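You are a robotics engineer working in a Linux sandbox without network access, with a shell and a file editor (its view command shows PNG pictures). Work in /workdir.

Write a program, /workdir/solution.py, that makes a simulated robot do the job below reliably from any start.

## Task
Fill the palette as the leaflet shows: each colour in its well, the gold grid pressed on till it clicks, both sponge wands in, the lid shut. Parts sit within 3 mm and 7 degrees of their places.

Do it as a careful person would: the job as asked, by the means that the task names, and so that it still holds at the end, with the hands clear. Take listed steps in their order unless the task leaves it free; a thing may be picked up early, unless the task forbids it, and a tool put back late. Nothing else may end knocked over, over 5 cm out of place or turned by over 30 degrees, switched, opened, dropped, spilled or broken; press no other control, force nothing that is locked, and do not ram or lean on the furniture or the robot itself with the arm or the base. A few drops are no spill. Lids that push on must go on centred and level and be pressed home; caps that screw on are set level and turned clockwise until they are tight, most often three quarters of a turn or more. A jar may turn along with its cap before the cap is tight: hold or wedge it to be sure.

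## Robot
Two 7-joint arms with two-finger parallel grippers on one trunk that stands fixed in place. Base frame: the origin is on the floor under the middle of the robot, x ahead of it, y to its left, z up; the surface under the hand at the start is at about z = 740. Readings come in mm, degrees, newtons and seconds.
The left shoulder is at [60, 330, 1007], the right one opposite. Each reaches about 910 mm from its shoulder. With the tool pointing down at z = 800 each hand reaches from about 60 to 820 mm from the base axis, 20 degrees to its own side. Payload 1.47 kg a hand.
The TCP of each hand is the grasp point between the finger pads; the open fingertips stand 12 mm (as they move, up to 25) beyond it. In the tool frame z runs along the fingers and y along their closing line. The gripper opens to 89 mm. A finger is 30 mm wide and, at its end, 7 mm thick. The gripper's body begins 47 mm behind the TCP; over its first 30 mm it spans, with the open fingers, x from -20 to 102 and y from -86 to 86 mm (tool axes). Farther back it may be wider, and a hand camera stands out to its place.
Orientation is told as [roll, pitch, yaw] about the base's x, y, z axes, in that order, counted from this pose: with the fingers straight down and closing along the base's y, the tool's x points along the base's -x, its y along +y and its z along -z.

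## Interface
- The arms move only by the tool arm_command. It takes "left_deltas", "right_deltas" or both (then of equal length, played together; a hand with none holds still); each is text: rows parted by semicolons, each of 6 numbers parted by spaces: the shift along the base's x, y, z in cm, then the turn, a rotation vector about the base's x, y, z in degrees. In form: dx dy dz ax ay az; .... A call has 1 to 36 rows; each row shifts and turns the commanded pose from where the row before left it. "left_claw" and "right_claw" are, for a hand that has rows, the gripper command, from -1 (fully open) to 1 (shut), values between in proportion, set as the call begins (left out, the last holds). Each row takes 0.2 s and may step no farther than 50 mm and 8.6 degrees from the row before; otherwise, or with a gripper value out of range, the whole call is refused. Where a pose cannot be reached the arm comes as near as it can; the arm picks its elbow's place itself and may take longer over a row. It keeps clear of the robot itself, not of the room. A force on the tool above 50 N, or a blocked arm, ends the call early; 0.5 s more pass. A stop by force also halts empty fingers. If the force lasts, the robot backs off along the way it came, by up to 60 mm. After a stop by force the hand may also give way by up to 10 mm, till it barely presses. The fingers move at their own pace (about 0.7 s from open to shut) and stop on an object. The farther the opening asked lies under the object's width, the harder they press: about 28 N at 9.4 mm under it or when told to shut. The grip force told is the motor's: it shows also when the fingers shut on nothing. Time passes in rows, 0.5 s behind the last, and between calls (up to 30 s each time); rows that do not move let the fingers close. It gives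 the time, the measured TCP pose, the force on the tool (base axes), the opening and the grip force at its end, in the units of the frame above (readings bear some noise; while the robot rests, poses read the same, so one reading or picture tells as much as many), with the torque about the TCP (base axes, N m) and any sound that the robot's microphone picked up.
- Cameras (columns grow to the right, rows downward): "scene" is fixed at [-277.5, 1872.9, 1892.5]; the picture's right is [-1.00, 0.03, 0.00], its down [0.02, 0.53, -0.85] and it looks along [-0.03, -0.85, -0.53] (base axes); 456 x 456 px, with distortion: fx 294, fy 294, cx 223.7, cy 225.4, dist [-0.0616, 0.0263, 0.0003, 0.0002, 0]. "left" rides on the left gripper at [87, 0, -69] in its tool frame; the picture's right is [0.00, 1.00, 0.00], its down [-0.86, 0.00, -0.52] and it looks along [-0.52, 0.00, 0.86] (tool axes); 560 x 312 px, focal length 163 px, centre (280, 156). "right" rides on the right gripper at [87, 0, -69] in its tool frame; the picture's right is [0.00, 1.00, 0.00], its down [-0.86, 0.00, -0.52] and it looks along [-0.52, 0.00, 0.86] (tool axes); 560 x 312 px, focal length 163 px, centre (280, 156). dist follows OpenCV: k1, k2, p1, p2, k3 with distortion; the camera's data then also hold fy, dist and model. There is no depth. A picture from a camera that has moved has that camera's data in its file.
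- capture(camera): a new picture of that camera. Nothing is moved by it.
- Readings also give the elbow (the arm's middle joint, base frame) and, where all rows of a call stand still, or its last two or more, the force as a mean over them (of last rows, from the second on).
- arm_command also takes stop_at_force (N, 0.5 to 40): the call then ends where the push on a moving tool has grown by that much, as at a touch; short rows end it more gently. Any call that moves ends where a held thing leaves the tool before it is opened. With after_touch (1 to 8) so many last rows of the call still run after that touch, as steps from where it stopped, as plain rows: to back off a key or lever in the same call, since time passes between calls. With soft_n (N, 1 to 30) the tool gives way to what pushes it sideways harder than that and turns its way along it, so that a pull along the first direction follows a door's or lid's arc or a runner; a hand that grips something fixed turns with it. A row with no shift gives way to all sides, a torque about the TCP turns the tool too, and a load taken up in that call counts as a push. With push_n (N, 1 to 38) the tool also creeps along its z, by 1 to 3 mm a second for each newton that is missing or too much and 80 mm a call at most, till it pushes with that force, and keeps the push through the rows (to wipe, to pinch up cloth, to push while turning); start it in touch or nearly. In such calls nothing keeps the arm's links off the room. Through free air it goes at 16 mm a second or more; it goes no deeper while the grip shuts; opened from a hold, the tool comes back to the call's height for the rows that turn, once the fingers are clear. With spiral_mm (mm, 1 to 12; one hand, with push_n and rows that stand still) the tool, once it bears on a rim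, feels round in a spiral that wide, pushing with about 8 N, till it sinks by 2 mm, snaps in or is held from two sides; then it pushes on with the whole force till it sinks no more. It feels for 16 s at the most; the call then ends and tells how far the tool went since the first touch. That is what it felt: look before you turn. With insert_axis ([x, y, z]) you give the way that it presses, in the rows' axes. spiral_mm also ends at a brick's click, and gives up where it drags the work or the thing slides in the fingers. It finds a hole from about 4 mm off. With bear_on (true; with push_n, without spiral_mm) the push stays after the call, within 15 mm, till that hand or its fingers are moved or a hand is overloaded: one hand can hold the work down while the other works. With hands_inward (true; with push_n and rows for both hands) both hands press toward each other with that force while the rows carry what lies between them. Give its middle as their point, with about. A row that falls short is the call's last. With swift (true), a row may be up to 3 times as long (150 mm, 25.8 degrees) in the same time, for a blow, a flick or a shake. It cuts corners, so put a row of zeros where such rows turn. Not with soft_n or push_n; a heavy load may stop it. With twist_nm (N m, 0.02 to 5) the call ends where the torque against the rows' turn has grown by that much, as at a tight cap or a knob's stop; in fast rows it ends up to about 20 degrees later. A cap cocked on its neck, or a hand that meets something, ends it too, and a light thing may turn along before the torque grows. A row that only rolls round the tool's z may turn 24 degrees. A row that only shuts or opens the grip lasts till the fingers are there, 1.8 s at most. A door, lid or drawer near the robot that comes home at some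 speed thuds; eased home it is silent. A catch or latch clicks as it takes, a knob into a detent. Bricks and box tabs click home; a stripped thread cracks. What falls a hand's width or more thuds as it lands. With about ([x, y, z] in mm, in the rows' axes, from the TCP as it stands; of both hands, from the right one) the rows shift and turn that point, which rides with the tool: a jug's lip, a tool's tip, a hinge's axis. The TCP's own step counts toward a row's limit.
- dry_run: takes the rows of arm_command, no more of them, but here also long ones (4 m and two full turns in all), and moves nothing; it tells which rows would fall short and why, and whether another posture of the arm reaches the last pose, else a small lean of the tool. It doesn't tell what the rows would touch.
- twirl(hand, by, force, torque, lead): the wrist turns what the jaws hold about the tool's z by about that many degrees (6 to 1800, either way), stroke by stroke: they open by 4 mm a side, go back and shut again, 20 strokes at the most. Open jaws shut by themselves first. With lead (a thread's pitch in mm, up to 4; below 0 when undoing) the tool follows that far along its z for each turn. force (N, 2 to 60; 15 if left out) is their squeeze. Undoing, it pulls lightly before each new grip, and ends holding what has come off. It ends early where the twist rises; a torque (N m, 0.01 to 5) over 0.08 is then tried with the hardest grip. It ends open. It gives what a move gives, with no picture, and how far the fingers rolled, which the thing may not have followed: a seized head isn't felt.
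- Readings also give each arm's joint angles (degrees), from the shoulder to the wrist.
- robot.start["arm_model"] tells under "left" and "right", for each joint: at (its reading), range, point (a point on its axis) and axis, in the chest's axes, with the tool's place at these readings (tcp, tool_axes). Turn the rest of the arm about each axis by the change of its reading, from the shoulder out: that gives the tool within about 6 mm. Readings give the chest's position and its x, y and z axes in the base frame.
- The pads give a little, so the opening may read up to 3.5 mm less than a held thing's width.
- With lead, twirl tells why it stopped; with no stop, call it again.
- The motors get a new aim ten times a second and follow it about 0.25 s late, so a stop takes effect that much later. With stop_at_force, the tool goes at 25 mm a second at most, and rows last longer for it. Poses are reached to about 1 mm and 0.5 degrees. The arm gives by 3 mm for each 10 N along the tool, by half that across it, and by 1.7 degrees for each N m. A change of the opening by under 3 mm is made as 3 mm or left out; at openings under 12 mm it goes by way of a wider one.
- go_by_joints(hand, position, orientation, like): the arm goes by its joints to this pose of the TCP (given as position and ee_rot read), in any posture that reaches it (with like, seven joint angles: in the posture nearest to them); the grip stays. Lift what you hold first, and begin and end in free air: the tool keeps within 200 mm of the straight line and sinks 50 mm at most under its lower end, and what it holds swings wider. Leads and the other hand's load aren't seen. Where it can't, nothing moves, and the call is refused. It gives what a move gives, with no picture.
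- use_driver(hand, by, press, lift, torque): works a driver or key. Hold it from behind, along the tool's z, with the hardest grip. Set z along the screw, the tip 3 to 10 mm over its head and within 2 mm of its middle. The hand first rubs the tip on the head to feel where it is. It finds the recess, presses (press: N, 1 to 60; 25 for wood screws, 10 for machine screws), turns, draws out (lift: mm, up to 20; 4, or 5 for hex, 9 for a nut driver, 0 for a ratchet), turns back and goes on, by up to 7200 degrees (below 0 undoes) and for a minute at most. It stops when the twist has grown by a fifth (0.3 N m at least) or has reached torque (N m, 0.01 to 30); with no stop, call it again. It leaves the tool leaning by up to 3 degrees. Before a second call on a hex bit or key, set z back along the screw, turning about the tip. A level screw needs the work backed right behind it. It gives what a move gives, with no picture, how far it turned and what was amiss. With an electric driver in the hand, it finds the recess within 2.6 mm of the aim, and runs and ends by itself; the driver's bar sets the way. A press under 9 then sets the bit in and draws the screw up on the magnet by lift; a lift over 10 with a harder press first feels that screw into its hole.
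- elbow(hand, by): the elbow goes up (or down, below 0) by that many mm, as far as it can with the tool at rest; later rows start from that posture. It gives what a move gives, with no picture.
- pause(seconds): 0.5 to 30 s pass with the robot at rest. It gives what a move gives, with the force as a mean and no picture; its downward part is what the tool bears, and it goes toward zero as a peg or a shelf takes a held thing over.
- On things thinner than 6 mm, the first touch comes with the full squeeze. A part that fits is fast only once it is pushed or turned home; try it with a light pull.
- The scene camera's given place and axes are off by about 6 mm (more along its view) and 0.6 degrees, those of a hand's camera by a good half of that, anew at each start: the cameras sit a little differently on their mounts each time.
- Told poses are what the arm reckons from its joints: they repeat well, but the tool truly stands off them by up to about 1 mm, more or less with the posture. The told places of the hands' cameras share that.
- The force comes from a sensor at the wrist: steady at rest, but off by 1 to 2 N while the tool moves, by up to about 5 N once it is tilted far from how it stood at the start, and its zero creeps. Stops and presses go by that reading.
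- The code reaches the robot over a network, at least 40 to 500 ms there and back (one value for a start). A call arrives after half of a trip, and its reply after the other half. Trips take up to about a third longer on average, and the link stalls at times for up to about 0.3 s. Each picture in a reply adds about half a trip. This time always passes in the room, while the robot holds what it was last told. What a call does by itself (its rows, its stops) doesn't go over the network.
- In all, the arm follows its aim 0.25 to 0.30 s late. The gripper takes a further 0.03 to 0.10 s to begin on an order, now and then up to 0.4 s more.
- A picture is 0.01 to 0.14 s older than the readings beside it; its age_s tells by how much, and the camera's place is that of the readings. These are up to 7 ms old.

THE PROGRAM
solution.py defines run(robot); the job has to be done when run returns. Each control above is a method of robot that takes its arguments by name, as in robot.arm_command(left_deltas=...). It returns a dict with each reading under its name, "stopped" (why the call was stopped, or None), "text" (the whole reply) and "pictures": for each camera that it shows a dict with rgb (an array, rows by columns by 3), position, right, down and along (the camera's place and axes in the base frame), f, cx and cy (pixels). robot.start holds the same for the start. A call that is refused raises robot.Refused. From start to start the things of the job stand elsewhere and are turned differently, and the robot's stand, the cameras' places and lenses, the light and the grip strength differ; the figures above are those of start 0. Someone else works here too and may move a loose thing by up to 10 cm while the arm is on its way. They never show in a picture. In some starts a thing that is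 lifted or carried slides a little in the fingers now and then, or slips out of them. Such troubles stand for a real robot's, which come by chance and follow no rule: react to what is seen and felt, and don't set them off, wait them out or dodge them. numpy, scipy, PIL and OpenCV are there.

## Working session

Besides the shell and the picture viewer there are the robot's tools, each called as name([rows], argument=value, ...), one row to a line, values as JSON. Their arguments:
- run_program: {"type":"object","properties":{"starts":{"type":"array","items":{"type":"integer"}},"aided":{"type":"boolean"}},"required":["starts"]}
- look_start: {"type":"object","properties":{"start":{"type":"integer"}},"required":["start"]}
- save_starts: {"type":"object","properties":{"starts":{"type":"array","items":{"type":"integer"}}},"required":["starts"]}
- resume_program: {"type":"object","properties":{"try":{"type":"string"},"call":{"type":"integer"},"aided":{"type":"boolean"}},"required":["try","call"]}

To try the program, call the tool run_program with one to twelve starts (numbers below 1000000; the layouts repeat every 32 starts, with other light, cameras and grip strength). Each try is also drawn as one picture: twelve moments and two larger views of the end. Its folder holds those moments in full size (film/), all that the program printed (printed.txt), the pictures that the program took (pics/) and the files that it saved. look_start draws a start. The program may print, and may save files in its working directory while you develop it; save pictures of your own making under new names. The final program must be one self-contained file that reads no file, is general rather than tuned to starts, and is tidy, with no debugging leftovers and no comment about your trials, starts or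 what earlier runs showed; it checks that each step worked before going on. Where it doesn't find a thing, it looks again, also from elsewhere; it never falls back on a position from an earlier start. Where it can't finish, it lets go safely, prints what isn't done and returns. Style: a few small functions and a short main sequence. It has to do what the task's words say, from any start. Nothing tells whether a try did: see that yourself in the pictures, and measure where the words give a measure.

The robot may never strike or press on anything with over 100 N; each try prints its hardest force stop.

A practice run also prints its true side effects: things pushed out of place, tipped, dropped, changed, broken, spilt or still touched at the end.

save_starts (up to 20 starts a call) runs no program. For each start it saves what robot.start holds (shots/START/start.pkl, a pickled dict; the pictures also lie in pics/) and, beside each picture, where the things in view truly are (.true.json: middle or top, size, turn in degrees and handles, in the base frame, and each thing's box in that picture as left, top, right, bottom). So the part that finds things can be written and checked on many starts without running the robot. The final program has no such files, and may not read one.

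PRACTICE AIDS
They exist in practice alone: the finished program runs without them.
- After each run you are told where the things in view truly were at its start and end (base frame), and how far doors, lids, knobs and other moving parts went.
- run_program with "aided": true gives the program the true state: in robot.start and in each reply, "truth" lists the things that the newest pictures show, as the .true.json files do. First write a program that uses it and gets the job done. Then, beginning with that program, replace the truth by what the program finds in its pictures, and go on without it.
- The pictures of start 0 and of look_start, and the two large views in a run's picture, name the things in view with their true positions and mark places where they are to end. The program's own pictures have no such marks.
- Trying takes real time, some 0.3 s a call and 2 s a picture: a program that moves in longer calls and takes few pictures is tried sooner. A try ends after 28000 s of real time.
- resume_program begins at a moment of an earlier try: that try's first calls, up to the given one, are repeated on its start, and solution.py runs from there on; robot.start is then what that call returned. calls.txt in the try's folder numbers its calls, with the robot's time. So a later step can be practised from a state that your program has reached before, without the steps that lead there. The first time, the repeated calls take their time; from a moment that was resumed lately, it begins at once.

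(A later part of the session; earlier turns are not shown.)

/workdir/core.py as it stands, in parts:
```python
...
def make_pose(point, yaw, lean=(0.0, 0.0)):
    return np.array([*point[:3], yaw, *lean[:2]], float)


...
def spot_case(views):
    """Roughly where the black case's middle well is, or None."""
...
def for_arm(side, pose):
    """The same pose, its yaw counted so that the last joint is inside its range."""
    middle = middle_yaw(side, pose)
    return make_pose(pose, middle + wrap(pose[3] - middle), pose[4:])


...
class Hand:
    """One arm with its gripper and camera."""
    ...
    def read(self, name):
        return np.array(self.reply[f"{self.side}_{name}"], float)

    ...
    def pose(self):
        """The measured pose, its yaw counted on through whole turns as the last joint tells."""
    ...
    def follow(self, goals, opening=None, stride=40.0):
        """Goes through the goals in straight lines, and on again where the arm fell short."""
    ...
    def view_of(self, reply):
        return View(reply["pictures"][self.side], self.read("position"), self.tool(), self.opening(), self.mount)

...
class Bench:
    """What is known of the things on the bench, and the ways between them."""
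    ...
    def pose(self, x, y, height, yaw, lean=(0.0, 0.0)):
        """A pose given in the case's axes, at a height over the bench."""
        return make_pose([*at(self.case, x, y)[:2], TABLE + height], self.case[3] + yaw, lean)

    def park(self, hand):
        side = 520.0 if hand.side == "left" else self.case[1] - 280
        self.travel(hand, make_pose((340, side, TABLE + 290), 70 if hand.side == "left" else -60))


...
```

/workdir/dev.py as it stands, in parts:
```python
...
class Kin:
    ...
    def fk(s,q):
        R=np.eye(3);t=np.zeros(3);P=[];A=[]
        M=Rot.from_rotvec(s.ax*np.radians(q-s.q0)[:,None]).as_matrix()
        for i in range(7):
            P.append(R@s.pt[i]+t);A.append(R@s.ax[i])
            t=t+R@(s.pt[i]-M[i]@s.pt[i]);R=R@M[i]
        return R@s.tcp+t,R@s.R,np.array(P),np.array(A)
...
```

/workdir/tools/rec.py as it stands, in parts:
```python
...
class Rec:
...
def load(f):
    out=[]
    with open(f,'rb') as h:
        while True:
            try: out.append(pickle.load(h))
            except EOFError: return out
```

run_program(starts=[0,4,7,8,11,15,17,21,25,26,28,29], aided=true)

```text
start 0: the program crashed; ended at 22 s after 11 calls; force stops 0; side effects: none; picture: runs/014_start0/film.png
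truly, at the start (base frame, mm): cream colour pan middle [543.0, -204.0, 744.0], turned 132.0 degrees; yellow colour pan middle [450.0, -238.0, 744.0], turned -135.0 degrees; orange colour pan middle [578.0, -284.0, 744.0], turned 174.0 degrees; pink colour pan middle [484.0, -108.0, 744.0], turned -43.0 degrees; red colour pan middle [608.0, -225.0, 744.0], turned -74.0 degrees; brown colour pan middle [707.0, 44.0, 744.0], turned 72.0 degrees; green colour pan middle [475.0, 20.0, 744.0], turned 121.0 degrees; blue colour pan middle [461.0, 182.0, 744.0], turned 26.0 degrees; purple colour pan middle [778.0, -110.0, 744.0], turned -31.0 degrees; sponge wand middle [677.0, -263.0, 755.0], turned 164.0 degrees; sponge wand middle [719.0, -276.0, 755.0], turned 164.0 degrees; gold grid middle [657.0, 172.0, 744.0], turned 132.0 degrees; balm stick middle [446.0, 300.0, 771.0], turned -84.0 degrees; cream jar middle [511.0, 300.0, 760.0], turned -84.0 degrees; serum bottle middle [576.0, 300.0, 778.0], turned -84.0 degrees; palette case middle [622.0, -70.0, 754.0], turned -90.0 degrees
truly, at the end (base frame, mm): cream colour pan middle [543.0, -204.0, 744.0], turned 132.0 degrees; yellow colour pan middle [450.0, -238.0, 744.0], turned -135.0 degrees; orange colour pan middle [578.0, -284.0, 744.0], turned 174.0 degrees; pink colour pan middle [484.0, -108.0, 744.0], turned -43.0 degrees; red colour pan middle [608.0, -225.0, 744.0], turned -74.0 degrees; brown colour pan middle [707.0, 44.0, 744.0], turned 72.0 degrees; green colour pan middle [475.0, 20.0, 744.0], turned 121.0 degrees; blue colour pan middle [461.0, 182.0, 744.0], turned 26.0 degrees; purple colour pan middle [778.0, -110.0, 744.0], turned -31.0 degrees; sponge wand middle [677.0, -263.0,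 755.0], turned 164.0 degrees; sponge wand middle [719.0, -276.0, 755.0], turned 164.0 degrees; gold grid middle [657.0, 172.0, 744.0], turned 132.0 degrees; applicator rest middle [698.0, -269.0, 748.0], turned -106.0 degrees; palette lid middle [731.0, -70.0, 839.0], turned to 112.0 degrees (shut 0.0, open 112.0); palette case middle [622.0, -70.0, 754.0], turned -90.0 degrees; balm stick middle [446.0, 300.0, 771.0], turned -84.0 degrees
truly, parts that move: palette lid turns from 0 (shut) to 112 (open) degrees: 112 at the start, 112 to 112 on the way, 112 at the end
Traceback (most recent call last):
  File "solution.py", line 11, in run
    b.travel(h,b.pose(*t)); h.look()
    ~~~~~~~~^^^^^^^^^^^^^^
  File "/workdir/core.py", line 395, in travel
    hand.follow(way, opening, 30.0 if hand.load else 45.0)
    ~~~~~~~~~~~^^^^^^^^^^^^^^^^^^^^^^^^^^^^^^^^^^^^^^^^^^^
  File "/workdir/core.py", line 291, in follow
    raise Trouble(f"the {self.side} hand was stopped on its way")
core.Trouble: the right hand was stopped on its way

start 4: the program ran to its end; ended at 47 s after 26 calls; force stops 0; side effects: none; picture: runs/014_start4/film.png
truly, at the start (base frame, mm): cream colour pan middle [501.0, 79.0, 744.0], turned -159.0 degrees; yellow colour pan middle [427.0, 19.0, 744.0], turned 171.0 degrees; orange colour pan middle [528.0, -272.0, 744.0], turned -134.0 degrees; pink colour pan middle [564.0, 11.0, 744.0], turned -17.0 degrees; red colour pan middle [719.0, -353.0, 744.0], turned 97.0 degrees; brown colour pan middle [572.0, 153.0, 744.0], turned -9.0 degrees; green colour pan middle [412.0, -297.0, 744.0], turned -72.0 degrees; blue colour pan middle [443.0, -128.0, 744.0], turned -70.0 degrees; purple colour pan middle [778.0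, -105.0, 744.0], turned -126.0 degrees; sponge wand middle [575.0, -360.0, 755.0], turned 176.0 degrees; sponge wand middle [619.0, -363.0, 755.0], turned 176.0 degrees; gold grid middle [691.0, 103.0, 744.0], turned 138.0 degrees; applicator rest middle [596.0, -361.0, 748.0], turned -94.0 degrees; palette case middle [572.0, -120.0, 754.0], turned -90.0 degrees; palette lid middle [681.0, -120.0, 839.0], turned to 112.0 degrees (shut 0.0, open 112.0); balm stick middle [396.0, 250.0, 771.0], turned -84.0 degrees
truly, at the end (base frame, mm): cream colour pan middle [501.0, 79.0, 744.0], turned -159.0 degrees; yellow colour pan middle [427.0, 19.0, 744.0], turned 171.0 degrees; orange colour pan middle [528.0, -272.0, 744.0], turned -134.0 degrees; pink colour pan middle [564.0, 11.0, 744.0], turned -17.0 degrees; red colour pan middle [719.0, -353.0, 744.0], turned 97.0 degrees; brown colour pan middle [572.0, 153.0, 744.0], turned -9.0 degrees; green colour pan middle [412.0, -297.0, 744.0], turned -72.0 degrees; purple colour pan middle [778.0, -105.0, 744.0], turned -126.0 degrees; sponge wand middle [575.0, -360.0, 755.0], turned 176.0 degrees; sponge wand middle [619.0, -363.0, 755.0], turned 176.0 degrees; gold grid middle [691.0, 103.0, 744.0], turned 138.0 degrees; gift tray middle [526.0, 410.0, 758.0], turned -90.0 degrees; balm stick middle [396.0, 250.0, 771.0], turned -84.0 degrees; applicator rest middle [596.0, -361.0, 748.0], turned -94.0 degrees; cream jar middle [461.0, 250.0, 760.0], turned -84.0 degrees; serum bottle middle [526.0, 250.0, 778.0], turned -84.0 degrees
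truly, parts that move: palette lid turns from 0 (shut) to 112 (open) degrees: 112 at the start, 112 to 112 on the way, 112 at the end
True False

start 7: the program ran to its end; ended at 44 s after 28 calls; force stops 0; side effects: none; picture: runs/014_start7/film.png
truly, at the start (base frame, mm): cream colour pan middle [686.0, -161.0, 744.0], turned 160.0 degrees; yellow colour pan middle [309.0, -149.0, 744.0], turned -66.0 degrees; orange colour pan middle [691.0, -434.0, 744.0], turned -23.0 degrees; pink colour pan middle [353.0, 65.0, 744.0], turned 167.0 degrees; red colour pan middle [678.0, -294.0, 744.0], turned 26.0 degrees; brown colour pan middle [510.0, -296.0, 744.0], turned -180.0 degrees; green colour pan middle [368.0, -193.0, 744.0], turned -22.0 degrees; blue colour pan middle [556.0, -49.0, 744.0], turned 173.0 degrees; purple colour pan middle [481.0, -351.0, 744.0], turned -54.0 degrees; sponge wand middle [564.0, -375.0, 755.0], turned -175.0 degrees; sponge wand middle [607.0, -371.0, 755.0], turned -175.0 degrees; gold grid middle [524.0, 63.0, 744.0], turned 159.0 degrees; balm stick middle [346.0, 200.0, 771.0], turned -84.0 degrees; serum bottle middle [476.0, 200.0, 778.0], turned -84.0 degrees; cream jar middle [411.0, 200.0, 760.0], turned -84.0 degrees; applicator rest middle [585.0, -373.0, 748.0], turned -85.0 degrees
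truly, at the end (base frame, mm): cream colour pan middle [686.0, -161.0, 744.0], turned 160.0 degrees; orange colour pan middle [691.0, -434.0, 744.0], turned -23.0 degrees; red colour pan middle [678.0, -294.0, 744.0], turned 26.0 degrees; brown colour pan middle [510.0, -296.0, 744.0], turned -180.0 degrees; blue colour pan middle [556.0, -49.0, 744.0], turned 173.0 degrees; purple colour pan middle [481.0, -351.0, 744.0], turned -54.0 degrees; sponge wand middle [564.0, -375.0, 755.0], turned -175.0 degrees; sponge wand middle [607.0, -371.0, 755.0], turned -175.0 degrees; gold grid middle [524.0, 63.0, 744.0], turned 159.0 degrees; gift tray middle [476.0, 360.0, 758.0], turned -90.0 degrees; applicator rest middle [585.0, -373.0, 748.0], turned -85.0 degrees; balm stick middle [346.0, 200.0, 771.0], turned -84.0 degrees; cream jar middle [411.0, 200.0, 760.0], turned -84.0 degrees; serum bottle middle [476.0, 200.0, 778.0], turned -84.0 degrees; palette case middle [522.0, -170.0, 754.0], turned -90.0 degrees; palette lid middle [631.0, -170.0, 839.0], turned to 112.0 degrees (shut 0.0, open 112.0)
truly, parts that move: palette lid turns from 0 (shut) to 112 (open) degrees: 112 at the start, 112 to 112 on the way, 112 at the end
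True False

start 8: the program crashed; ended at 13 s after 6 calls; force stops 0; side effects: none; picture: runs/014_start8/film.png
truly, at the start (base frame, mm): cream colour pan middle [418.0, 121.0, 744.0], turned -169.0 degrees; yellow colour pan middle [335.0, -174.0, 744.0], turned -32.0 degrees; orange colour pan middle [501.0, -217.0, 744.0], turned -171.0 degrees; pink colour pan middle [399.0, 35.0, 744.0], turned -47.0 degrees; red colour pan middle [449.0, -266.0, 744.0], turned -6.0 degrees; brown colour pan middle [675.0, -77.0, 744.0], turned 146.0 degrees; green colour pan middle [555.0, -283.0, 744.0], turned 42.0 degrees; blue colour pan middle [340.0, 23.0, 744.0], turned 102.0 degrees; purple colour pan middle [360.0, 242.0, 744.0], turned 32.0 degrees; sponge wand middle [656.0, -263.0, 755.0], turned -175.0 degrees; sponge wand middle [700.0, -260.0, 755.0], turned -175.0 degrees; gold grid middle [611.0, 150.0, 744.0], turned -54.0 degrees; palette lid middle [631.0, -70.0, 839.0], turned to 112.0 degrees (shut 0.0, open 112.0); palette case middle [522.0, -70.0, 754.0], turned -90.0 degrees; serum bottle middle [476.0, 300.0, 778.0], turned -84.0 degrees; cream jar middle [411.0, 300.0, 760.0], turned -84.0 degrees
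truly, at the end (base frame, mm): cream colour pan middle [418.0, 121.0, 744.0], turned -169.0 degrees; yellow colour pan middle [335.0, -174.0, 744.0], turned -32.0 degrees; orange colour pan middle [501.0, -217.0, 744.0], turned -171.0 degrees; pink colour pan middle [399.0, 35.0, 744.0], turned -47.0 degrees; red colour pan middle [449.0, -266.0, 744.0], turned -6.0 degrees; brown colour pan middle [675.0, -77.0, 744.0], turned 146.0 degrees; green colour pan middle [555.0, -283.0, 744.0], turned 42.0 degrees; blue colour pan middle [340.0, 23.0, 744.0], turned 102.0 degrees; purple colour pan middle [360.0, 242.0, 744.0], turned 32.0 degrees; sponge wand middle [656.0, -263.0, 755.0], turned -175.0 degrees; sponge wand middle [700.0, -260.0, 755.0], turned -175.0 degrees; gold grid middle [611.0, 150.0, 744.0], turned -54.0 degrees; palette lid middle [631.0, -70.0, 839.0], turned to 112.0 degrees (shut 0.0, open 112.0); palette case middle [522.0, -70.0, 754.0], turned -90.0 degrees; applicator rest middle [678.0, -261.0, 748.0], turned -85.0 degrees; gift tray middle [476.0, 460.0, 758.0], turned -90.0 degrees
truly, parts that move: palette lid turns from 0 (shut) to 112 (open) degrees: 112 at the start, 112 to 112 on the way, 112 at the end
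Traceback (most recent call last):
  File "solution.py", line 11, in run
    b.travel(h,b.pose(*t)); h.look()
    ~~~~~~~~^^^^^^^^^^^^^^
  File "/workdir/core.py", line 395, in travel
    hand.follow(way, opening, 30.0 if hand.load else 45.0)
    ~~~~~~~~~~~^^^^^^^^^^^^^^^^^^^^^^^^^^^^^^^^^^^^^^^^^^^
  File "/workdir/core.py", line 291, in follow
    raise Trouble(f"the {self.side} hand was stopped on its way")
core.Trouble: the right hand was stopped on its way

start 11: the program crashed; ended at 24 s after 16 calls; force stops 0; side effects: none; picture: runs/014_start11/film.png
truly, at the start (base frame, mm): cream colour pan middle [479.0, 91.0, 744.0], turned -123.0 degrees; yellow colour pan middle [348.0, 58.0, 744.0], turned 48.0 degrees; orange colour pan middle [567.0, -69.0, 744.0], turned 115.0 degrees; pink colour pan middle [254.0, -23.0, 744.0], turned 9.0 degrees; red colour pan middle [365.0, -197.0, 744.0], turned -170.0 degrees; brown colour pan middle [288.0, -205.0, 744.0], turned 28.0 degrees; green colour pan middle [437.0, -261.0, 744.0], turned -108.0 degrees; blue colour pan middle [250.0, 107.0, 744.0], turned -163.0 degrees; purple colour pan middle [326.0, 239.0, 744.0], turned -78.0 degrees; sponge wand middle [546.0, -260.0, 755.0], turned -163.0 degrees; sponge wand middle [588.0, -248.0, 755.0], turned -163.0 degrees; gold grid middle [502.0, 196.0, 744.0], turned -86.0 degrees; palette lid middle [531.0, -70.0, 839.0], turned to 112.0 degrees (shut 0.0, open 112.0); palette case middle [422.0, -70.0, 754.0], turned -90.0 degrees; applicator rest middle [566.0, -254.0, 748.0], turned -73.0 degrees; serum bottle middle [376.0, 300.0, 778.0], turned -84.0 degrees
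truly, at the end (base frame, mm): cream colour pan middle [479.0, 91.0, 744.0], turned -123.0 degrees; yellow colour pan middle [348.0, 58.0, 744.0], turned 48.0 degrees; orange colour pan middle [567.0, -69.0, 744.0], turned 115.0 degrees; pink colour pan middle [254.0, -23.0, 744.0], turned 9.0 degrees; red colour pan middle [365.0, -197.0, 744.0], turned -170.0 degrees; brown colour pan middle [288.0, -205.0, 744.0], turned 28.0 degrees; green colour pan middle [437.0, -261.0, 744.0], turned -108.0 degrees; blue colour pan middle [250.0, 107.0, 744.0], turned -163.0 degrees; purple colour pan middle [326.0, 239.0, 744.0], turned -78.0 degrees; sponge wand middle [546.0, -260.0, 755.0], turned -163.0 degrees; sponge wand middle [588.0, -248.0, 755.0], turned -163.0 degrees; gold grid middle [502.0, 196.0, 744.0], turned -86.0 degrees; palette lid middle [531.0, -70.0, 839.0], turned to 112.0 degrees (shut 0.0, open 112.0); palette case middle [422.0, -70.0, 754.0], turned -90.0 degrees; applicator rest middle [566.0, -254.0, 748.0], turned -73.0 degrees; gift tray middle [376.0, 460.0, 758.0], turned -90.0 degrees
truly, parts that move: palette lid turns from 0 (shut) to 112 (open) degrees: 112 at the start, 112 to 112 on the way, 112 at the end
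Traceback (most recent call last):
  File "solution.py", line 12, in run
    b.park(h)
    ~~~~~~^^^
  File "/workdir/core.py", line 405, in park
    self.travel(hand, make_pose((340, side, TABLE + 290), 70 if hand.side == "left" else -60))
    ~~~~~~~~~~~^^^^^^^^^^^^^^^^^^^^^^^^^^^^^^^^^^^^^^^^^^^^^^^^^^^^^^^^^^^^^^^^^^^^^^^^^^^^^^^
  File "/workdir/core.py", line 395, in travel
    hand.follow(way, opening, 30.0 if hand.load else 45.0)
    ~~~~~~~~~~~^^^^^^^^^^^^^^^^^^^^^^^^^^^^^^^^^^^^^^^^^^^
  File "/workdir/core.py", line 291, in follow
    raise Trouble(f"the {self.side} hand was stopped on its way")
core.Trouble: the right hand was stopped on its way

start 15: the program ran to its end; ended at 45 s after 29 calls; force stops 0; side effects: none; picture: runs/014_start15/film.png
truly, at the start (base frame, mm): cream colour pan middle [621.0, -71.0, 744.0], turned 160.0 degrees; yellow colour pan middle [278.0, -225.0, 744.0], turned 153.0 degrees; red colour pan middle [301.0, 26.0, 744.0], turned -55.0 degrees; brown colour pan middle [419.0, 195.0, 744.0], turned 120.0 degrees; green colour pan middle [371.0, -224.0, 744.0], turned 39.0 degrees; purple colour pan middle [438.0, 119.0, 744.0], turned -148.0 degrees; sponge wand middle [515.0, -275.0, 755.0], turned 164.0 degrees; sponge wand middle [557.0, -287.0, 755.0], turned 164.0 degrees; gold grid middle [551.0, 154.0, 744.0], turned -3.0 degrees; palette lid middle [531.0, -70.0, 839.0], turned to 112.0 degrees (shut 0.0, open 112.0); palette case middle [422.0, -70.0, 754.0], turned -90.0 degrees; toner bottle middle [521.0, 300.0, 785.0], turned -84.0 degrees; soap carton middle [446.0, 300.0, 765.0], turned -84.0 degrees; serum bottle middle [376.0, 300.0, 778.0], turned -84.0 degrees; applicator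 rest middle [535.0, -280.0, 748.0], turned -106.0 degrees; cream jar middle [311.0, 300.0, 760.0], turned -84.0 degrees
truly, at the end (base frame, mm): cream colour pan middle [621.0, -71.0, 744.0], turned 160.0 degrees; yellow colour pan middle [278.0, -225.0, 744.0], turned 153.0 degrees; red colour pan middle [301.0, 26.0, 744.0], turned -55.0 degrees; brown colour pan middle [419.0, 195.0, 744.0], turned 120.0 degrees; green colour pan middle [371.0, -224.0, 744.0], turned 39.0 degrees; purple colour pan middle [438.0, 119.0, 744.0], turned -148.0 degrees; sponge wand middle [515.0, -275.0, 755.0], turned 164.0 degrees; sponge wand middle [557.0, -287.0, 755.0], turned 164.0 degrees; gold grid middle [551.0, 154.0, 744.0], turned -3.0 degrees; gift tray middle [376.0, 460.0, 758.0], turned -90.0 degrees; serum bottle middle [376.0, 300.0, 778.0], turned -84.0 degrees; cream jar middle [311.0, 300.0, 760.0], turned -84.0 degrees; applicator rest middle [535.0, -280.0, 748.0], turned -106.0 degrees; balm stick middle [246.0, 300.0, 771.0], turned -84.0 degrees; soap carton middle [446.0, 300.0, 765.0], turned -84.0 degrees; toner bottle middle [521.0, 300.0, 785.0], turned -84.0 degrees
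truly, parts that move: palette lid turns from 0 (shut) to 112 (open) degrees: 112 at the start, 112 to 112 on the way, 112 at the end
True False

start 17: the program ran to its end; ended at 44 s after 28 calls; force stops 0; side effects: none; picture: runs/014_start17/film.png
truly, at the start (base frame, mm): cream colour pan middle [719.0, -124.0, 744.0], turned 46.0 degrees; yellow colour pan middle [377.0, -175.0, 744.0], turned -126.0 degrees; orange colour pan middle [409.0, -86.0, 744.0], turned -81.0 degrees; pink colour pan middle [521.0, 192.0, 744.0], turned 14.0 degrees; red colour pan middle [628.0, -268.0, 744.0], turned 83.0 degrees; brown colour pan middle [454.0, 100.0, 744.0], turned 23.0 degrees; green colour pan middle [386.0, -401.0, 744.0], turned -95.0 degrees; blue colour pan middle [405.0, 19.0, 744.0], turned 18.0 degrees; purple colour pan middle [753.0, -69.0, 744.0], turned 151.0 degrees; sponge wand middle [497.0, -288.0, 755.0], turned -161.0 degrees; sponge wand middle [539.0, -273.0, 755.0], turned -161.0 degrees; gold grid middle [599.0, 87.0, 744.0], turned -87.0 degrees; applicator rest middle [517.0, -281.0, 748.0], turned -71.0 degrees; palette case middle [572.0, -120.0, 754.0], turned -90.0 degrees; palette lid middle [681.0, -120.0, 839.0], turned to 112.0 degrees (shut 0.0, open 112.0); serum bottle middle [526.0, 250.0, 778.0], turned -84.0 degrees
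truly, at the end (base frame, mm): cream colour pan middle [719.0, -124.0, 744.0], turned 46.0 degrees; yellow colour pan middle [377.0, -175.0, 744.0], turned -126.0 degrees; pink colour pan middle [521.0, 192.0, 744.0], turned 14.0 degrees; red colour pan middle [628.0, -268.0, 744.0], turned 83.0 degrees; brown colour pan middle [454.0, 100.0, 744.0], turned 23.0 degrees; green colour pan middle [386.0, -401.0, 744.0], turned -95.0 degrees; purple colour pan middle [753.0, -69.0, 744.0], turned 151.0 degrees; sponge wand middle [497.0, -288.0, 755.0], turned -161.0 degrees; sponge wand middle [539.0, -273.0, 755.0], turned -161.0 degrees; gold grid middle [599.0, 87.0, 744.0], turned -87.0 degrees; applicator rest middle [517.0, -281.0, 748.0], turned -71.0 degrees; gift tray middle [526.0, 410.0, 758.0], turned -90.0 degrees; balm stick middle [396.0, 250.0, 771.0], turned -84.0 degrees; cream jar middle [461.0, 250.0, 760.0], turned -84.0 degrees; serum bottle middle [526.0, 250.0, 778.0], turned -84.0 degrees
truly, parts that move: palette lid turns from 0 (shut) to 112 (open) degrees: 112 at the start, 112 to 112 on the way, 112 at the end
True False

start 21: the program crashed; ended at 13 s after 4 calls; force stops 0; side effects: none; picture: runs/014_start21/film.png
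truly, at the start (base frame, mm): cream colour pan middle [342.0, -16.0, 744.0], turned -98.0 degrees; yellow colour pan middle [441.0, -221.0, 744.0], turned 10.0 degrees; orange colour pan middle [711.0, -120.0, 744.0], turned -4.0 degrees; pink colour pan middle [363.0, -86.0, 744.0], turned 99.0 degrees; red colour pan middle [413.0, -346.0, 744.0], turned -153.0 degrees; brown colour pan middle [680.0, 46.0, 744.0], turned -43.0 degrees; green colour pan middle [367.0, -296.0, 744.0], turned -5.0 degrees; blue colour pan middle [526.0, -251.0, 744.0], turned 0.0 degrees; purple colour pan middle [657.0, -83.0, 744.0], turned 20.0 degrees; sponge wand middle [593.0, -264.0, 755.0], turned -162.0 degrees; sponge wand middle [635.0, -250.0, 755.0], turned -162.0 degrees; gold grid middle [669.0, 177.0, 744.0], turned 91.0 degrees; palette lid middle [631.0, -70.0, 839.0], turned to 112.0 degrees (shut 0.0, open 112.0); palette case middle [522.0, -70.0, 754.0], turned -90.0 degrees; serum bottle middle [476.0, 300.0, 778.0], turned -84.0 degrees; toner bottle middle [621.0, 300.0, 785.0], turned -84.0 degrees
truly, at the end (base frame, mm): cream colour pan middle [342.0, -16.0, 744.0], turned -98.0 degrees; yellow colour pan middle [441.0, -221.0, 744.0], turned 10.0 degrees; orange colour pan middle [711.0, -120.0, 744.0], turned -4.0 degrees; pink colour pan middle [363.0, -86.0, 744.0], turned 99.0 degrees; red colour pan middle [413.0, -346.0, 744.0], turned -153.0 degrees; brown colour pan middle [680.0, 46.0, 744.0], turned -43.0 degrees; green colour pan middle [367.0, -296.0, 744.0], turned -5.0 degrees; blue colour pan middle [526.0, -251.0, 744.0], turned 0.0 degrees; purple colour pan middle [657.0, -83.0, 744.0], turned 20.0 degrees; sponge wand middle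 [593.0, -264.0, 755.0], turned -162.0 degrees; sponge wand middle [635.0, -250.0, 755.0], turned -162.0 degrees; gold grid middle [669.0, 177.0, 744.0], turned 91.0 degrees; palette lid middle [631.0, -70.0, 839.0], turned to 112.0 degrees (shut 0.0, open 112.0); palette case middle [522.0, -70.0, 754.0], turned -90.0 degrees; applicator rest middle [613.0, -257.0, 748.0], turned -72.0 degrees; leaflet middle [851.0, -114.0, 873.0], turned -91.0 degrees
truly, parts that move: palette lid turns from 0 (shut) to 112 (open) degrees: 112 at the start, 112 to 112 on the way, 112 at the end
Traceback (most recent call last):
  File "solution.py", line 11, in run
    b.travel(h,b.pose(*t)); h.look()
    ~~~~~~~~^^^^^^^^^^^^^^
  File "/workdir/core.py", line 395, in travel
    hand.follow(way, opening, 30.0 if hand.load else 45.0)
    ~~~~~~~~~~~^^^^^^^^^^^^^^^^^^^^^^^^^^^^^^^^^^^^^^^^^^^
  File "/workdir/core.py", line 291, in follow
    raise Trouble(f"the {self.side} hand was stopped on its way")
core.Trouble: the right hand was stopped on its way

start 25: the program ran to its end; ended at 50 s after 28 calls; force stops 0; side effects: none; picture: runs/014_start25/film.png
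truly, at the start (base frame, mm): cream colour pan middle [743.0, -179.0, 744.0], turned 171.0 degrees; yellow colour pan middle [399.0, -260.0, 744.0], turned 113.0 degrees; orange colour pan middle [537.0, -232.0, 744.0], turned 97.0 degrees; pink colour pan middle [419.0, -200.0, 744.0], turned -152.0 degrees; red colour pan middle [746.0, -320.0, 744.0], turned -154.0 degrees; brown colour pan middle [432.0, -22.0, 744.0], turned 168.0 degrees; green colour pan middle [543.0, -412.0, 744.0], turned 50.0 degrees; blue colour pan middle [489.0, 157.0, 744.0], turned -85.0 degrees; purple colour pan middle [415.0, -126.0, 744.0], turned -132.0 degrees; sponge wand middle [617.0, -310.0, 755.0], turned 176.0 degrees; sponge wand middle [661.0, -314.0, 755.0], turned 176.0 degrees; gold grid middle [652.0, 119.0, 744.0], turned 108.0 degrees; palette lid middle [681.0, -120.0, 839.0], turned to 112.0 degrees (shut 0.0, open 112.0); palette case middle [572.0, -120.0, 754.0], turned -90.0 degrees; applicator rest middle [639.0, -312.0, 748.0], turned -94.0 degrees; serum bottle middle [526.0, 250.0, 778.0], turned -84.0 degrees
truly, at the end (base frame, mm): cream colour pan middle [743.0, -179.0, 744.0], turned 171.0 degrees; yellow colour pan middle [399.0, -260.0, 744.0], turned 113.0 degrees; orange colour pan middle [537.0, -232.0, 744.0], turned 97.0 degrees; pink colour pan middle [419.0, -200.0, 744.0], turned -152.0 degrees; red colour pan middle [746.0, -320.0, 744.0], turned -154.0 degrees; brown colour pan middle [432.0, -22.0, 744.0], turned 168.0 degrees; green colour pan middle [543.0, -412.0, 744.0], turned 50.0 degrees; blue colour pan middle [489.0, 157.0, 744.0], turned -85.0 degrees; sponge wand middle [617.0, -310.0, 755.0], turned 176.0 degrees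; sponge wand middle [661.0, -314.0, 755.0], turned 176.0 degrees; gold grid middle [652.0, 119.0, 744.0], turned 108.0 degrees; gift tray middle [526.0, 410.0, 758.0], turned -90.0 degrees; balm stick middle [396.0, 250.0, 771.0], turned -84.0 degrees; cream jar middle [461.0, 250.0, 760.0], turned -84.0 degrees; serum bottle middle [526.0, 250.0, 778.0], turned -84.0 degrees; applicator rest middle [639.0, -312.0, 748.0], turned -94.0 degrees
truly, parts that move: palette lid turns from 0 (shut) to 112 (open) degrees: 112 at the start, 112 to 112 on the way, 112 at the end
True False

start 26: the program ran to its end; ended at 46 s after 26 calls; force stops 0; side effects: none; picture: runs/014_start26/film.png
truly, at the start (base frame, mm): cream colour pan middle [513.0, 60.0, 744.0], turned 161.0 degrees; yellow colour pan middle [439.0, -12.0, 744.0], turned -127.0 degrees; orange colour pan middle [485.0, -270.0, 744.0], turned 177.0 degrees; pink colour pan middle [493.0, -46.0, 744.0], turned -173.0 degrees; red colour pan middle [793.0, -88.0, 744.0], turned 142.0 degrees; brown colour pan middle [657.0, 63.0, 744.0], turned 175.0 degrees; green colour pan middle [469.0, 218.0, 744.0], turned -81.0 degrees; blue colour pan middle [446.0, 47.0, 744.0], turned 154.0 degrees; purple colour pan middle [431.0, 111.0, 744.0], turned 159.0 degrees; sponge wand middle [731.0, -295.0, 755.0], turned -168.0 degrees; sponge wand middle [775.0, -286.0, 755.0], turned -168.0 degrees; gold grid middle [657.0, 172.0, 744.0], turned 6.0 degrees; balm stick middle [446.0, 300.0, 771.0], turned -84.0 degrees; cream jar middle [511.0, 300.0, 760.0], turned -84.0 degrees; serum bottle middle [576.0, 300.0, 778.0], turned -84.0 degrees; soap carton middle [646.0,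 300.0, 765.0], turned -84.0 degrees
truly, at the end (base frame, mm): cream colour pan middle [513.0, 60.0, 744.0], turned 161.0 degrees; orange colour pan middle [485.0, -270.0, 744.0], turned 177.0 degrees; pink colour pan middle [493.0, -46.0, 744.0], turned -173.0 degrees; red colour pan middle [793.0, -88.0, 744.0], turned 142.0 degrees; brown colour pan middle [657.0, 63.0, 744.0], turned 175.0 degrees; green colour pan middle [469.0, 218.0, 744.0], turned -81.0 degrees; sponge wand middle [731.0, -295.0, 755.0], turned -168.0 degrees; sponge wand middle [775.0, -286.0, 755.0], turned -168.0 degrees; gold grid middle [657.0, 172.0, 744.0], turned 6.0 degrees; balm stick middle [446.0, 300.0, 771.0], turned -84.0 degrees; cream jar middle [511.0, 300.0, 760.0], turned -84.0 degrees; gift tray middle [576.0, 460.0, 758.0], turned -90.0 degrees; serum bottle middle [576.0, 300.0, 778.0], turned -84.0 degrees
truly, parts that move: palette lid turns from 0 (shut) to 112 (open) degrees: 112 at the start, 112 to 112 on the way, 112 at the end
True False

start 28: the program crashed; ended at 26 s after 17 calls; force stops 0; side effects: none; picture: runs/014_start28/film.png
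truly, at the start (base frame, mm): cream colour pan middle [433.0, -23.0, 744.0], turned 8.0 degrees; yellow colour pan middle [728.0, -450.0, 744.0], turned -16.0 degrees; orange colour pan middle [521.0, -277.0, 744.0], turned -124.0 degrees; pink colour pan middle [570.0, 76.0, 744.0], turned -97.0 degrees; red colour pan middle [493.0, -1.0, 744.0], turned -19.0 degrees; brown colour pan middle [564.0, 192.0, 744.0], turned -74.0 degrees; green colour pan middle [635.0, -240.0, 744.0], turned -9.0 degrees; blue colour pan middle [696.0, 179.0, 744.0], turned -78.0 degrees; purple colour pan middle [461.0, -309.0, 744.0], turned 87.0 degrees; sponge wand middle [666.0, -334.0, 755.0], turned 169.0 degrees; sponge wand middle [710.0, -342.0, 755.0], turned 169.0 degrees; gold grid middle [689.0, 64.0, 744.0], turned -99.0 degrees; applicator rest middle [687.0, -338.0, 748.0], turned -101.0 degrees; palette case middle [622.0, -120.0, 754.0], turned -90.0 degrees; balm stick middle [446.0, 250.0, 771.0], turned -84.0 degrees; palette lid middle [731.0, -120.0, 839.0], turned to 112.0 degrees (shut 0.0, open 112.0)
truly, at the end (base frame, mm): cream colour pan middle [433.0, -23.0, 744.0], turned 8.0 degrees; yellow colour pan middle [728.0, -450.0, 744.0], turned -16.0 degrees; orange colour pan middle [521.0, -277.0, 744.0], turned -124.0 degrees; pink colour pan middle [570.0, 76.0, 744.0], turned -97.0 degrees; red colour pan middle [493.0, -1.0, 744.0], turned -19.0 degrees; brown colour pan middle [564.0, 192.0, 744.0], turned -74.0 degrees; green colour pan middle [635.0, -240.0, 744.0], turned -9.0 degrees; blue colour pan middle [696.0, 179.0, 744.0], turned -78.0 degrees; purple colour pan middle [461.0, -309.0, 744.0], turned 87.0 degrees; sponge wand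 middle [666.0, -334.0, 755.0], turned 169.0 degrees; sponge wand middle [710.0, -342.0, 755.0], turned 169.0 degrees; gold grid middle [689.0, 64.0, 744.0], turned -99.0 degrees; applicator rest middle [687.0, -338.0, 748.0], turned -101.0 degrees; balm stick middle [446.0, 250.0, 771.0], turned -84.0 degrees; palette case middle [622.0, -120.0, 754.0], turned -90.0 degrees; gift tray middle [576.0, 410.0, 758.0], turned -90.0 degrees
truly, parts that move: palette lid turns from 0 (shut) to 112 (open) degrees: 112 at the start, 112 to 112 on the way, 112 at the end
Traceback (most recent call last):
  File "solution.py", line 12, in run
    b.park(h)
    ~~~~~~^^^
  File "/workdir/core.py", line 405, in park
    self.travel(hand, make_pose((340, side, TABLE + 290), 70 if hand.side == "left" else -60))
    ~~~~~~~~~~~^^^^^^^^^^^^^^^^^^^^^^^^^^^^^^^^^^^^^^^^^^^^^^^^^^^^^^^^^^^^^^^^^^^^^^^^^^^^^^^
  File "/workdir/core.py", line 395, in travel
    hand.follow(way, opening, 30.0 if hand.load else 45.0)
    ~~~~~~~~~~~^^^^^^^^^^^^^^^^^^^^^^^^^^^^^^^^^^^^^^^^^^^
  File "/workdir/core.py", line 291, in follow
    raise Trouble(f"the {self.side} hand was stopped on its way")
core.Trouble: the right hand was stopped on its way

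start 29: the program ran to its end; ended at 49 s after 27 calls; force stops 0; side effects: none; picture: runs/014_start29/film.png
truly, at the start (base frame, mm): cream colour pan middle [429.0, -95.0, 744.0], turned 50.0 degrees; yellow colour pan middle [699.0, -189.0, 744.0], turned -117.0 degrees; orange colour pan middle [542.0, -295.0, 744.0], turned -110.0 degrees; pink colour pan middle [389.0, -22.0, 744.0], turned -11.0 degrees; red colour pan middle [456.0, -178.0, 744.0], turned -140.0 degrees; brown colour pan middle [725.0, -100.0, 744.0], turned -153.0 degrees; green colour pan middle [782.0, 34.0, 744.0], turned -117.0 degrees; blue colour pan middle [423.0, 35.0, 744.0], turned 50.0 degrees; purple colour pan middle [431.0, 125.0, 744.0], turned -20.0 degrees; sponge wand middle [625.0, -298.0, 755.0], turned 156.0 degrees; sponge wand middle [665.0, -316.0, 755.0], turned 156.0 degrees; gold grid middle [644.0, 156.0, 744.0], turned -76.0 degrees; balm stick middle [396.0, 300.0, 771.0], turned -84.0 degrees; palette case middle [572.0, -70.0, 754.0], turned -90.0 degrees; palette lid middle [681.0, -70.0, 839.0], turned to 112.0 degrees (shut 0.0, open 112.0); cream jar middle [461.0, 300.0, 760.0], turned -84.0 degrees
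truly, at the end (base frame, mm): cream colour pan middle [429.0, -95.0, 744.0], turned 50.0 degrees; yellow colour pan middle [699.0, -189.0, 744.0], turned -117.0 degrees; orange colour pan middle [542.0, -295.0, 744.0], turned -110.0 degrees; red colour pan middle [456.0, -178.0, 744.0], turned -140.0 degrees; brown colour pan middle [725.0, -100.0, 744.0], turned -153.0 degrees; green colour pan middle [782.0, 34.0, 744.0], turned -117.0 degrees; purple colour pan middle [431.0, 125.0, 744.0], turned -20.0 degrees; sponge wand middle [625.0, -298.0, 755.0], turned 156.0 degrees; sponge wand middle [665.0, -316.0, 755.0], turned 156.0 degrees; gold grid middle [644.0, 156.0, 744.0], turned -76.0 degrees; balm stick middle [396.0, 300.0, 771.0], turned -84.0 degrees; gift tray middle [526.0, 460.0, 758.0], turned -90.0 degrees; cream jar middle [461.0, 300.0, 760.0], turned -84.0 degrees; serum bottle middle [526.0, 300.0, 778.0], turned -84.0 degrees; applicator rest middle [645.0, -307.0, 748.0], turned -114.0 degrees; soap carton middle [596.0, 300.0, 765.0], turned -84.0 degrees
truly, parts that move: palette lid turns from 0 (shut) to 112 (open) degrees: 112 at the start, 112 to 112 on the way, 112 at the end
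True False
```

```bash
cd /workdir; for s in 0 8 11 21 28; do echo == $s; grep -v capture runs/014_start$s/trace.txt | tail -4 | sed 's/arm_command//; s/F \[[^]]*\]//'; python - <<E
import sys; sys.path.insert(0,'tools')
from rec import load
print(load('runs/014_start$s/log.pkl')[-1][2]['stopped'])
E
done
```

```text
== 0
6  right 11 {} 12.9 [672.8, -169.7, 960.2] [0.0, -0.2, 179.8]  w 88.8 J [-10, 39, 38, 70, -24, 78, 27] E [280, -334, 1208]  
7 elbow right 1 {'by': 200} 14.2 [672.6, -169.1, 960.8] [0.0, -0.2, 179.7]  w 88.8 J [-4, 37, 29, 70, -17, 77, 24] E [274, -319, 1214]  
9  right 12 {} 17.8 [523.0, -130.0, 909.7] [0.0, 0.2, -100.1]  w 88.8 J [-21, 14, 47, 114, -12, 56, -48] E [173, -332, 1282]  
11  right 12 {} 22.0 [598.1, -231.0, 942.5] [0.1, -0.9, -32.0]  w 88.8 J [-32, 22, 49, 101, -19, 65, -125] E [201, -370, 1266] stopped in row 11 (right hand): the arm was blocked (forearm on something outside); the co 
stopped in row 11 (right hand): the arm was blocked (forearm on something outside); the commanded pose is now the measured one
== 8
2 elbow left 1 {'by': 200} 4.5 [339.0, 520.6, 1029.5] [0.0, -0.1, 70.0]  w 88.8 J [-19, -28, -13, 133, -6, 75, -138] E [-33, 310, 1289]  
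3  right 14 {} 8.0 [437.2, -88.4, 950.2] [0.1, 0.1, 100.0]  w 88.8 J [-62, -43, 79, 120, 43, 76, 79] E [15, -137, 1229]  
4 elbow right 1 {'by': 200} 9.4 [437.0, -88.6, 950.2] [0.1, 0.1, 100.0]  w 88.8 J [-47, -14, 76, 123, 15, 62, 101] E [59, -254, 1295]  
6  right 12 {} 12.6 [550.0, -158.1, 959.0] [0.0, -0.2, 168.3]  w 88.8 J [-42, 25, 72, 105, -25, 69, 49] E [196, -387, 1266] stopped in row 11 (right hand): the arm was blocked (forearm on something outside); the co 
stopped in row 11 (right hand): the arm was blocked (forearm on something outside); the commanded pose is now the measured one
== 11
10  right 12 {} 18.5 [418.8, -262.2, 939.6] [-0.1, 0.3, -19.8]  w 88.8 J [26, -19, -14, 140, -5, 59, -145] E [24, -362, 1301]  
12  right 7 {} 20.7 [308.0, -71.7, 850.3] [-2.8, 14.7, -10.3]  w 88.8 J [41, -2, 0, 139, 12, 55, -137] E [91, -304, 1302]  
14  right 5 {} 22.4 [438.8, -71.9, 829.9] [-0.1, 0.0, -0.2]  w 88.8 J [37, 10, -3, 130, 1, 41, -146] E [143, -271, 1287]  
16  right 9 {} 24.4 [382.6, -228.8, 940.4] [0.1, -0.5, -33.3]  w 88.8 J [29, -25, -11, 145, -6, 59, -124] E [-3, -376, 1294] stopped in row 7 (right hand): the arm was blocked; the commanded pose is now the measured 
stopped in row 7 (right hand): the arm was blocked; the commanded pose is now the measured one
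== 21
1  left 14 {} 3.9 [339.2, 520.8, 1030.1] [0.0, -0.1, 69.7]  w 88.9 J [-21, -28, -11, 133, -6, 75, -139] E [-31, 307, 1290]  
2  right 14 {} 7.7 [443.7, -85.6, 950.6] [-0.1, 0.0, 100.1]  w 88.9 J [-44, -7, 74, 122, 8, 60, 106] E [79, -278, 1299]  
4  right 12 {} 12.4 [555.7, -151.8, 961.5] [0.0, 0.6, 169.4]  w 88.9 J [-39, 25, 69, 104, -25, 68, 48] E [199, -380, 1266] stopped in row 11 (right hand): the arm was blocked (forearm on something outside); the co 
stopped in row 11 (right hand): the arm was blocked (forearm on something outside); the commanded pose is now the measured one
== 28
11  right 12 {} 18.9 [613.1, -310.4, 940.1] [-0.2, 0.0, -19.7]  w 88.8 J [-151, -20, 148, 99, 11, 64, -166] E [196, -285, 1268]  
13  right 7 {} 21.1 [502.5, -119.9, 849.6] [-3.0, 14.8, -10.3]  w 88.8 J [-133, -24, 153, 106, 17, 68, -158] E [190, -226, 1254]  
15  right 5 {} 22.8 [633.7, -120.0, 830.1] [-0.1, 0.0, 0.0]  w 88.8 J [-141, -38, 156, 90, 17, 56, -170] E [243, -210, 1209]  
17  right 12 {} 26.3 [396.2, -343.7, 988.6] [0.0, -0.4, -47.7]  w 88.8 J [-147, 32, 150, 139, -16, 70, -120] E [-23, -415, 1280] stopped in row 11 (right hand): the arm was blocked (forearm on something outside); the co 
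stopped in row 11 (right hand): the arm was blocked (forearm on something outside); the commanded pose is now the measured one
```

```bash
cd /workdir; grep -A1 -B1 "^like" runs/007_start8/printed.txt | cut -c1-260 | head -20; cat > /tmp/t.py <<'E'
import sys,glob; sys.path[:0]=['/workdir','/workdir/tools']
from dev import *
from rec import load
np.set_printoptions(linewidth=200,suppress=True)
moves=[];
for f in sorted(glob.glob('runs/014_start*/log.pkl')):
    L=load(f); st=L[0][2]; last=st
    for k,a,r in L[1:]:
        if k=='arm_command':
            h='left' if 'left_deltas' in a else 'right'
            rows=np.array([[float(v) for v in x.split()] for x in a[h+'_deltas'].split(';')])
            K=Kin(st,h); q0=np.array(last[h+'_joint angles']); q1=np.array(r[h+'_joint angles'])
            if not r['stopped']: moves.append((K,q0,rows,q1,f,h))
            else:
                t,R,P,A=K.fk(q1); c=P[5]+A[4]*((P[3]-P[5])@A[4])
                print(f[9:16],'elbow',P[3].round(),'J4 axis',A[3].round(2),'corner',c.round(),'J5',A[4].round(2),'wrist',P[5].round())
        if 'left_position' in r: last=r
def sim(K,q,rows,W,sub=4):
    q=q.copy(); p,R,_,_=K.fk(q)
    for r in rows:
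        for s in range(sub):
            p=p+r[:3]*10/sub; R=Rot.from_rotvec(r[3:]/sub,degrees=True).as_matrix()@R
            t,Q,P,A=K.fk(q); J=np.vstack([np.cross(A,t-P).T,A.T]); e=np.r_[p-t,Rot.from_matrix(R@Q.T).as_rotvec()]
            q=q+np.degrees(W*(J.T@np.linalg.solve((J*W)@J.T,e)))
    return q
for K,q0,rows,q1,f,h in moves[:40]:
    q=sim(K,q0,rows,np.ones(7)); print(f[9:16],h[0],len(rows),q0.round().astype(int),q1.round().astype(int),(q-q1).round().astype(int))
pickle.dump(moves,open('/tmp/moves.pkl','wb'))
E
python /tmp/t.py
```

```text
like [-151.5   40.8  159.1  139.   -13.7   80.2 -155.4] 4.647657070798172e-05
 left t 4.2 [349.9, 330.6, 1029.7] [-0.1, -0.3, 10.1] F [-0.1, 0.0, 0.0] T [0.0, -0.02, -0.01] w 88.8 0.1 J [-142.7, 43.8, 153.0, 138.9, -18.6, 81.7, -150.1] stop None {}
like [-127.9   30.4  148.8  130.4  -15.6   76.8 -141.8] 0.0002446998840723808
 right t 9.8 [390.8, -215.1, 947.4] [-20.6, 1.4, -91.2] F [0.8, -0.3, 0.0] T [0.04, 0.12, -0.01] w 88.8 0.1 J [-105.8, 10.9, 123.4, 125.1, -0.7, 79.9, -69.2] stop stopped (right hand): the arm was blocked (forearm on something outside); the commanded pose is n
start0/ elbow [ 201. -370. 1266.] J4 axis [-0.25  0.93  0.28] corner [ 239. -381. 1333.] J5 [ 0.84  0.35 -0.42] wrist [ 525. -259. 1189.]
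start11 elbow [  -3. -376. 1294.] J4 axis [-0.33  0.94  0.08] corner [  36. -368. 1361.] J5 [ 0.8   0.32 -0.51] wrist [ 310. -257. 1187.]
start21 elbow [ 198. -380. 1266.] J4 axis [-0.43  0.81  0.39] corner [ 238. -391. 1331.] J5 [ 0.74  0.56 -0.36] wrist [ 493. -197. 1208.]
start28 elbow [ -22. -415. 1280.] J4 axis [-0.12  0.96  0.26] corner [   7. -430. 1350.] J5 [ 0.92  0.21 -0.34] wrist [ 321. -359. 1235.]
start8/ elbow [ 196. -387. 1266.] J4 axis [-0.42  0.81  0.4 ] corner [ 237. -398. 1331.] J5 [ 0.74  0.56 -0.36] wrist [ 490. -205. 1206.]
start0/ l 11 [  28   -5    3  112    0   73 -150] [  -3  -31  -25  132  -13   76 -132] [-1  1  1  0  1  0 -1]
start0/ r 14 [-48 -36  41 128  23  81 164] [-25  26  61 101 -24  68 123] [0 0 0 0 0 0 0]
start0/ r 11 [ -4  17  35 102 -11  65 114] [-10  39  38  70 -24  78  27] [-1  1  2  0 -2  0  1]
start0/ r 12 [ -4  37  29  70 -17  77  24] [-21  14  47 114 -12  56 -48] [-2  1  2  0 -1  0  1]
start11 l 12 [  36   -9    5  113    1   76 -140] [   2  -32  -29  132  -15   77 -129] [-1  0  1  0  1  0 -1]
start11 r 14 [-66 -23  47 125  18  72 153] [-21 -31  54 136  27  66  96] [0 0 1 0 1 0 0]
start11 r 12 [  6 -20  31 137  12  61 110] [  5  -4  15 122   1  61  20] [0 0 0 0 0 0 0]
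start11 r 12 [  5  -4  15 122   1  61  20] [ 22 -23  14 149   7  54 -49] [0 0 0 0 0 0 0]
start11 r 12 [ 22 -23  14 149   7  54 -49] [  26  -19  -14  140   -5   59 -145] [0 0 0 0 0 0 0]
start11 r 7 [  26  -19  -14  140   -5   59 -145] [  41   -2    0  139   12   55 -137] [ 0  0 -1  0  0  0  0]
start11 r 5 [  41   -2    0  139   12   55 -137] [  37   10   -3  130    1   41 -146] [ 1  0 -1  0  0  0  0]
start15 l 11 [  27   -4    3  117    0   67 -150] [  -4  -31  -24  132  -12   76 -133] [-1  0  1  0  0  0  0]
start15 r 14 [-71 -33  50 120  25  83 150] [-28 -36  60 135  33  69  93] [0 0 0 0 0 0 0]
start15 r 11 [ -2 -22  39 137  15  61 108] [ -2  -4  23 122   2  62  20] [-1  0  1  0  0  0  0]
start15 r 12 [ -2  -4  23 122   2  62  20] [ 17 -24  20 149  10  54 -51] [-1  0  1  0  0  0  0]
start15 r 12 [ 17 -24  20 149  10  54 -51] [  20  -18   -8  140   -3   58 -146] [-1  0  1  0  0  0  0]
start15 r 7 [  20  -18   -8  140   -3   58 -146] [  36   -2    6  139   12   55 -136] [ 0  0  0  0  0  0 -1]
start15 r 5 [  36   -2    6  139   12   55 -136] [  32   10    3  129   -1   41 -145] [ 1  0 -1  0  0 -1  0]
start15 r 9 [  32   10    3  129   -1   41 -145] [  10  -41  -10  141   -6   80 -117] [0 0 0 0 0 0 0]
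start15 l 11 [ -19  -28  -12  132   -6   75 -139] [  13  -26   23  145   11   60 -132] [-1  0  1  0  0  0 -1]
start15 l 21 [  32  -24    5  145    2   59 -124] [ 12  -2  17 120   1  62  29] [0 0 1 0 0 0 0]
start15 l 12 [ 12  -2  17 120   1  62  29] [ 22 -16  15 146   5  49 -47] [0 0 0 0 0 0 0]
start15 l 13 [ 22 -16  15 146   5  49 -47] [  25    0    7  136    0   44 -137] [0 0 0 0 0 0 0]
start15 l 12 [  25    0    7  136    0   44 -137] [  -8  -30  -21  133  -11   76 -134] [0 1 0 0 0 0 0]
start17 l 13 [  23    4   13  108   -1   68 -143] [ -10  -29  -19  132  -10   76 -134] [0 0 0 0 0 0 0]
start17 r 14 [-54 -32  42 131  22  75 158] [-34   3  59 118  -3  61 107] [-2  0  2  0  0  0  0]
start17 r 12 [-34   3  59 118  -3  61 107] [-35  33  60  91 -30  74  30] [ 1 -1 -1  0  1  0  0]
start17 r 12 [-5 21 20 92 -7 68 16] [ -9  -2  29 129   1  53 -61] [-1  0  1  0  0  0  0]
start17 r 12 [ -9  -2  29 129   1  53 -61] [ -18    8   21  112   -3   60 -155] [-1  0  1  0  0  0  0]
start17 r 7 [ -18    8   21  112   -3   60 -155] [  -4   16   31  118   -2   61 -142] [0 0 0 0 0 0 0]
start17 r 5 [  -4   16   31  118   -2   61 -142] [  -1   30   26  104  -16   50 -147] [ 0  0  0  1  0 -1  0]
start17 r 11 [  13   27   10  104   -6   49 -154] [  -6  -38   -5  140   -3   78 -130] [0 0 0 0 0 0 0]
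start17 l 12 [ -10  -30  -19  132  -10   76 -134] [  22    5   11  116   -1   59 -128] [-2  0  2  0  0  0  0]
start17 l 22 [  22    5   11  116   -1   59 -128] [31 28 -6 81  3 72 25] [ 1  0 -2  0  1  0  0]
start17 l 11 [31 28 -6 81  3 72 25] [ 25  12   7 116  -2  52 -47] [ 1  0 -1  0  0  0  0]
start17 l 13 [ 25  12   7 116  -2  52 -47] [  13   27   18  100  -10   54 -135] [ 1  0 -1  0  0  0  0]
start17 l 14 [  13   27   18  100  -10   54 -135] [ -19  -28  -12  132   -6   75 -138] [-2  0  1  0  1  0 -1]
start21 l 14 [  14   19   25   81   -8   82 -141] [ -21  -28  -11  133   -6   75 -139] [-1  0  1  0  1  0  0]
start21 r 14 [-62 -36  37 121  21  89 149] [-44  -7  74 122   8  60 106] [-1  0  1  0  0  0  0]
start25 l 14 [  30   10   11   97   -2   74 -138] [  -4  -30  -24  132  -13   77 -132] [-1  0  1  0  1  0  0]
```

```bash
cd /workdir; cat > solution.py <<'E'
import sys,time; sys.path[:0]=['/workdir','/workdir/tools']
from core import *
from rec import Rec
from dev import Kin,rpy
def slide(K,q,j3):
    q=q.copy(); p,R,_,_=K.fk(q)
    for it in range(80):
        t,Q,P,A=K.fk(q); J=np.vstack([np.cross(A,t-P).T,A.T,np.eye(7)[2]]); e=np.r_[p-t,Rot.from_matrix(R@Q.T).as_rotvec(),np.radians(np.clip(j3-q[2],-3,3))]
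        q=q+np.degrees(np.linalg.solve(J,e))
    return q
Rot=Rotation
def run(robot):
    robot=Rec(robot)
    L,R=Hand(robot,'left'),Hand(robot,'right')
    K=Kin(robot.start,'right')
    b=Bench(spot_case([h.view_of(robot.start) for h in (L,R)]))
    b.park(L)
    def show(t): print(t,R.read('joint angles').round().astype(int),R.read('elbow').round(),R.pose().round(1),R.reply['clock'])
    def reset(j3):
        q=slide(K,R.read('joint angles'),j3)
        R.reply=robot.go_by_joints(hand='right',position=R.read('position').tolist(),orientation=R.read('ee_rot').tolist(),like=q.round(2).tolist()); R.aim=R.pose()
        show(f'like {q.round().astype(int)}')
    def el(d):
        R.reply=robot.elbow(hand='right',by=d); R.aim=R.pose(); show(f'el {d}')
    R.follow([for_arm('right',make_pose((600,-150,990),-180))]); show('a')
    reset(0); reset(-15); reset(-5); 
    el(-5); el(-10); el(-20); el(10); el(200)
    R.follow([make_pose((420,-150,950),-90)]); show('b')
    reset(0); reset(15); el(-5); el(-10); el(200)
    R.follow([make_pose((500,-150,850),-20)]); show('c')
    reset(0); reset(-15); reset(0); el(-10)
E
```

```text
(no output)
```

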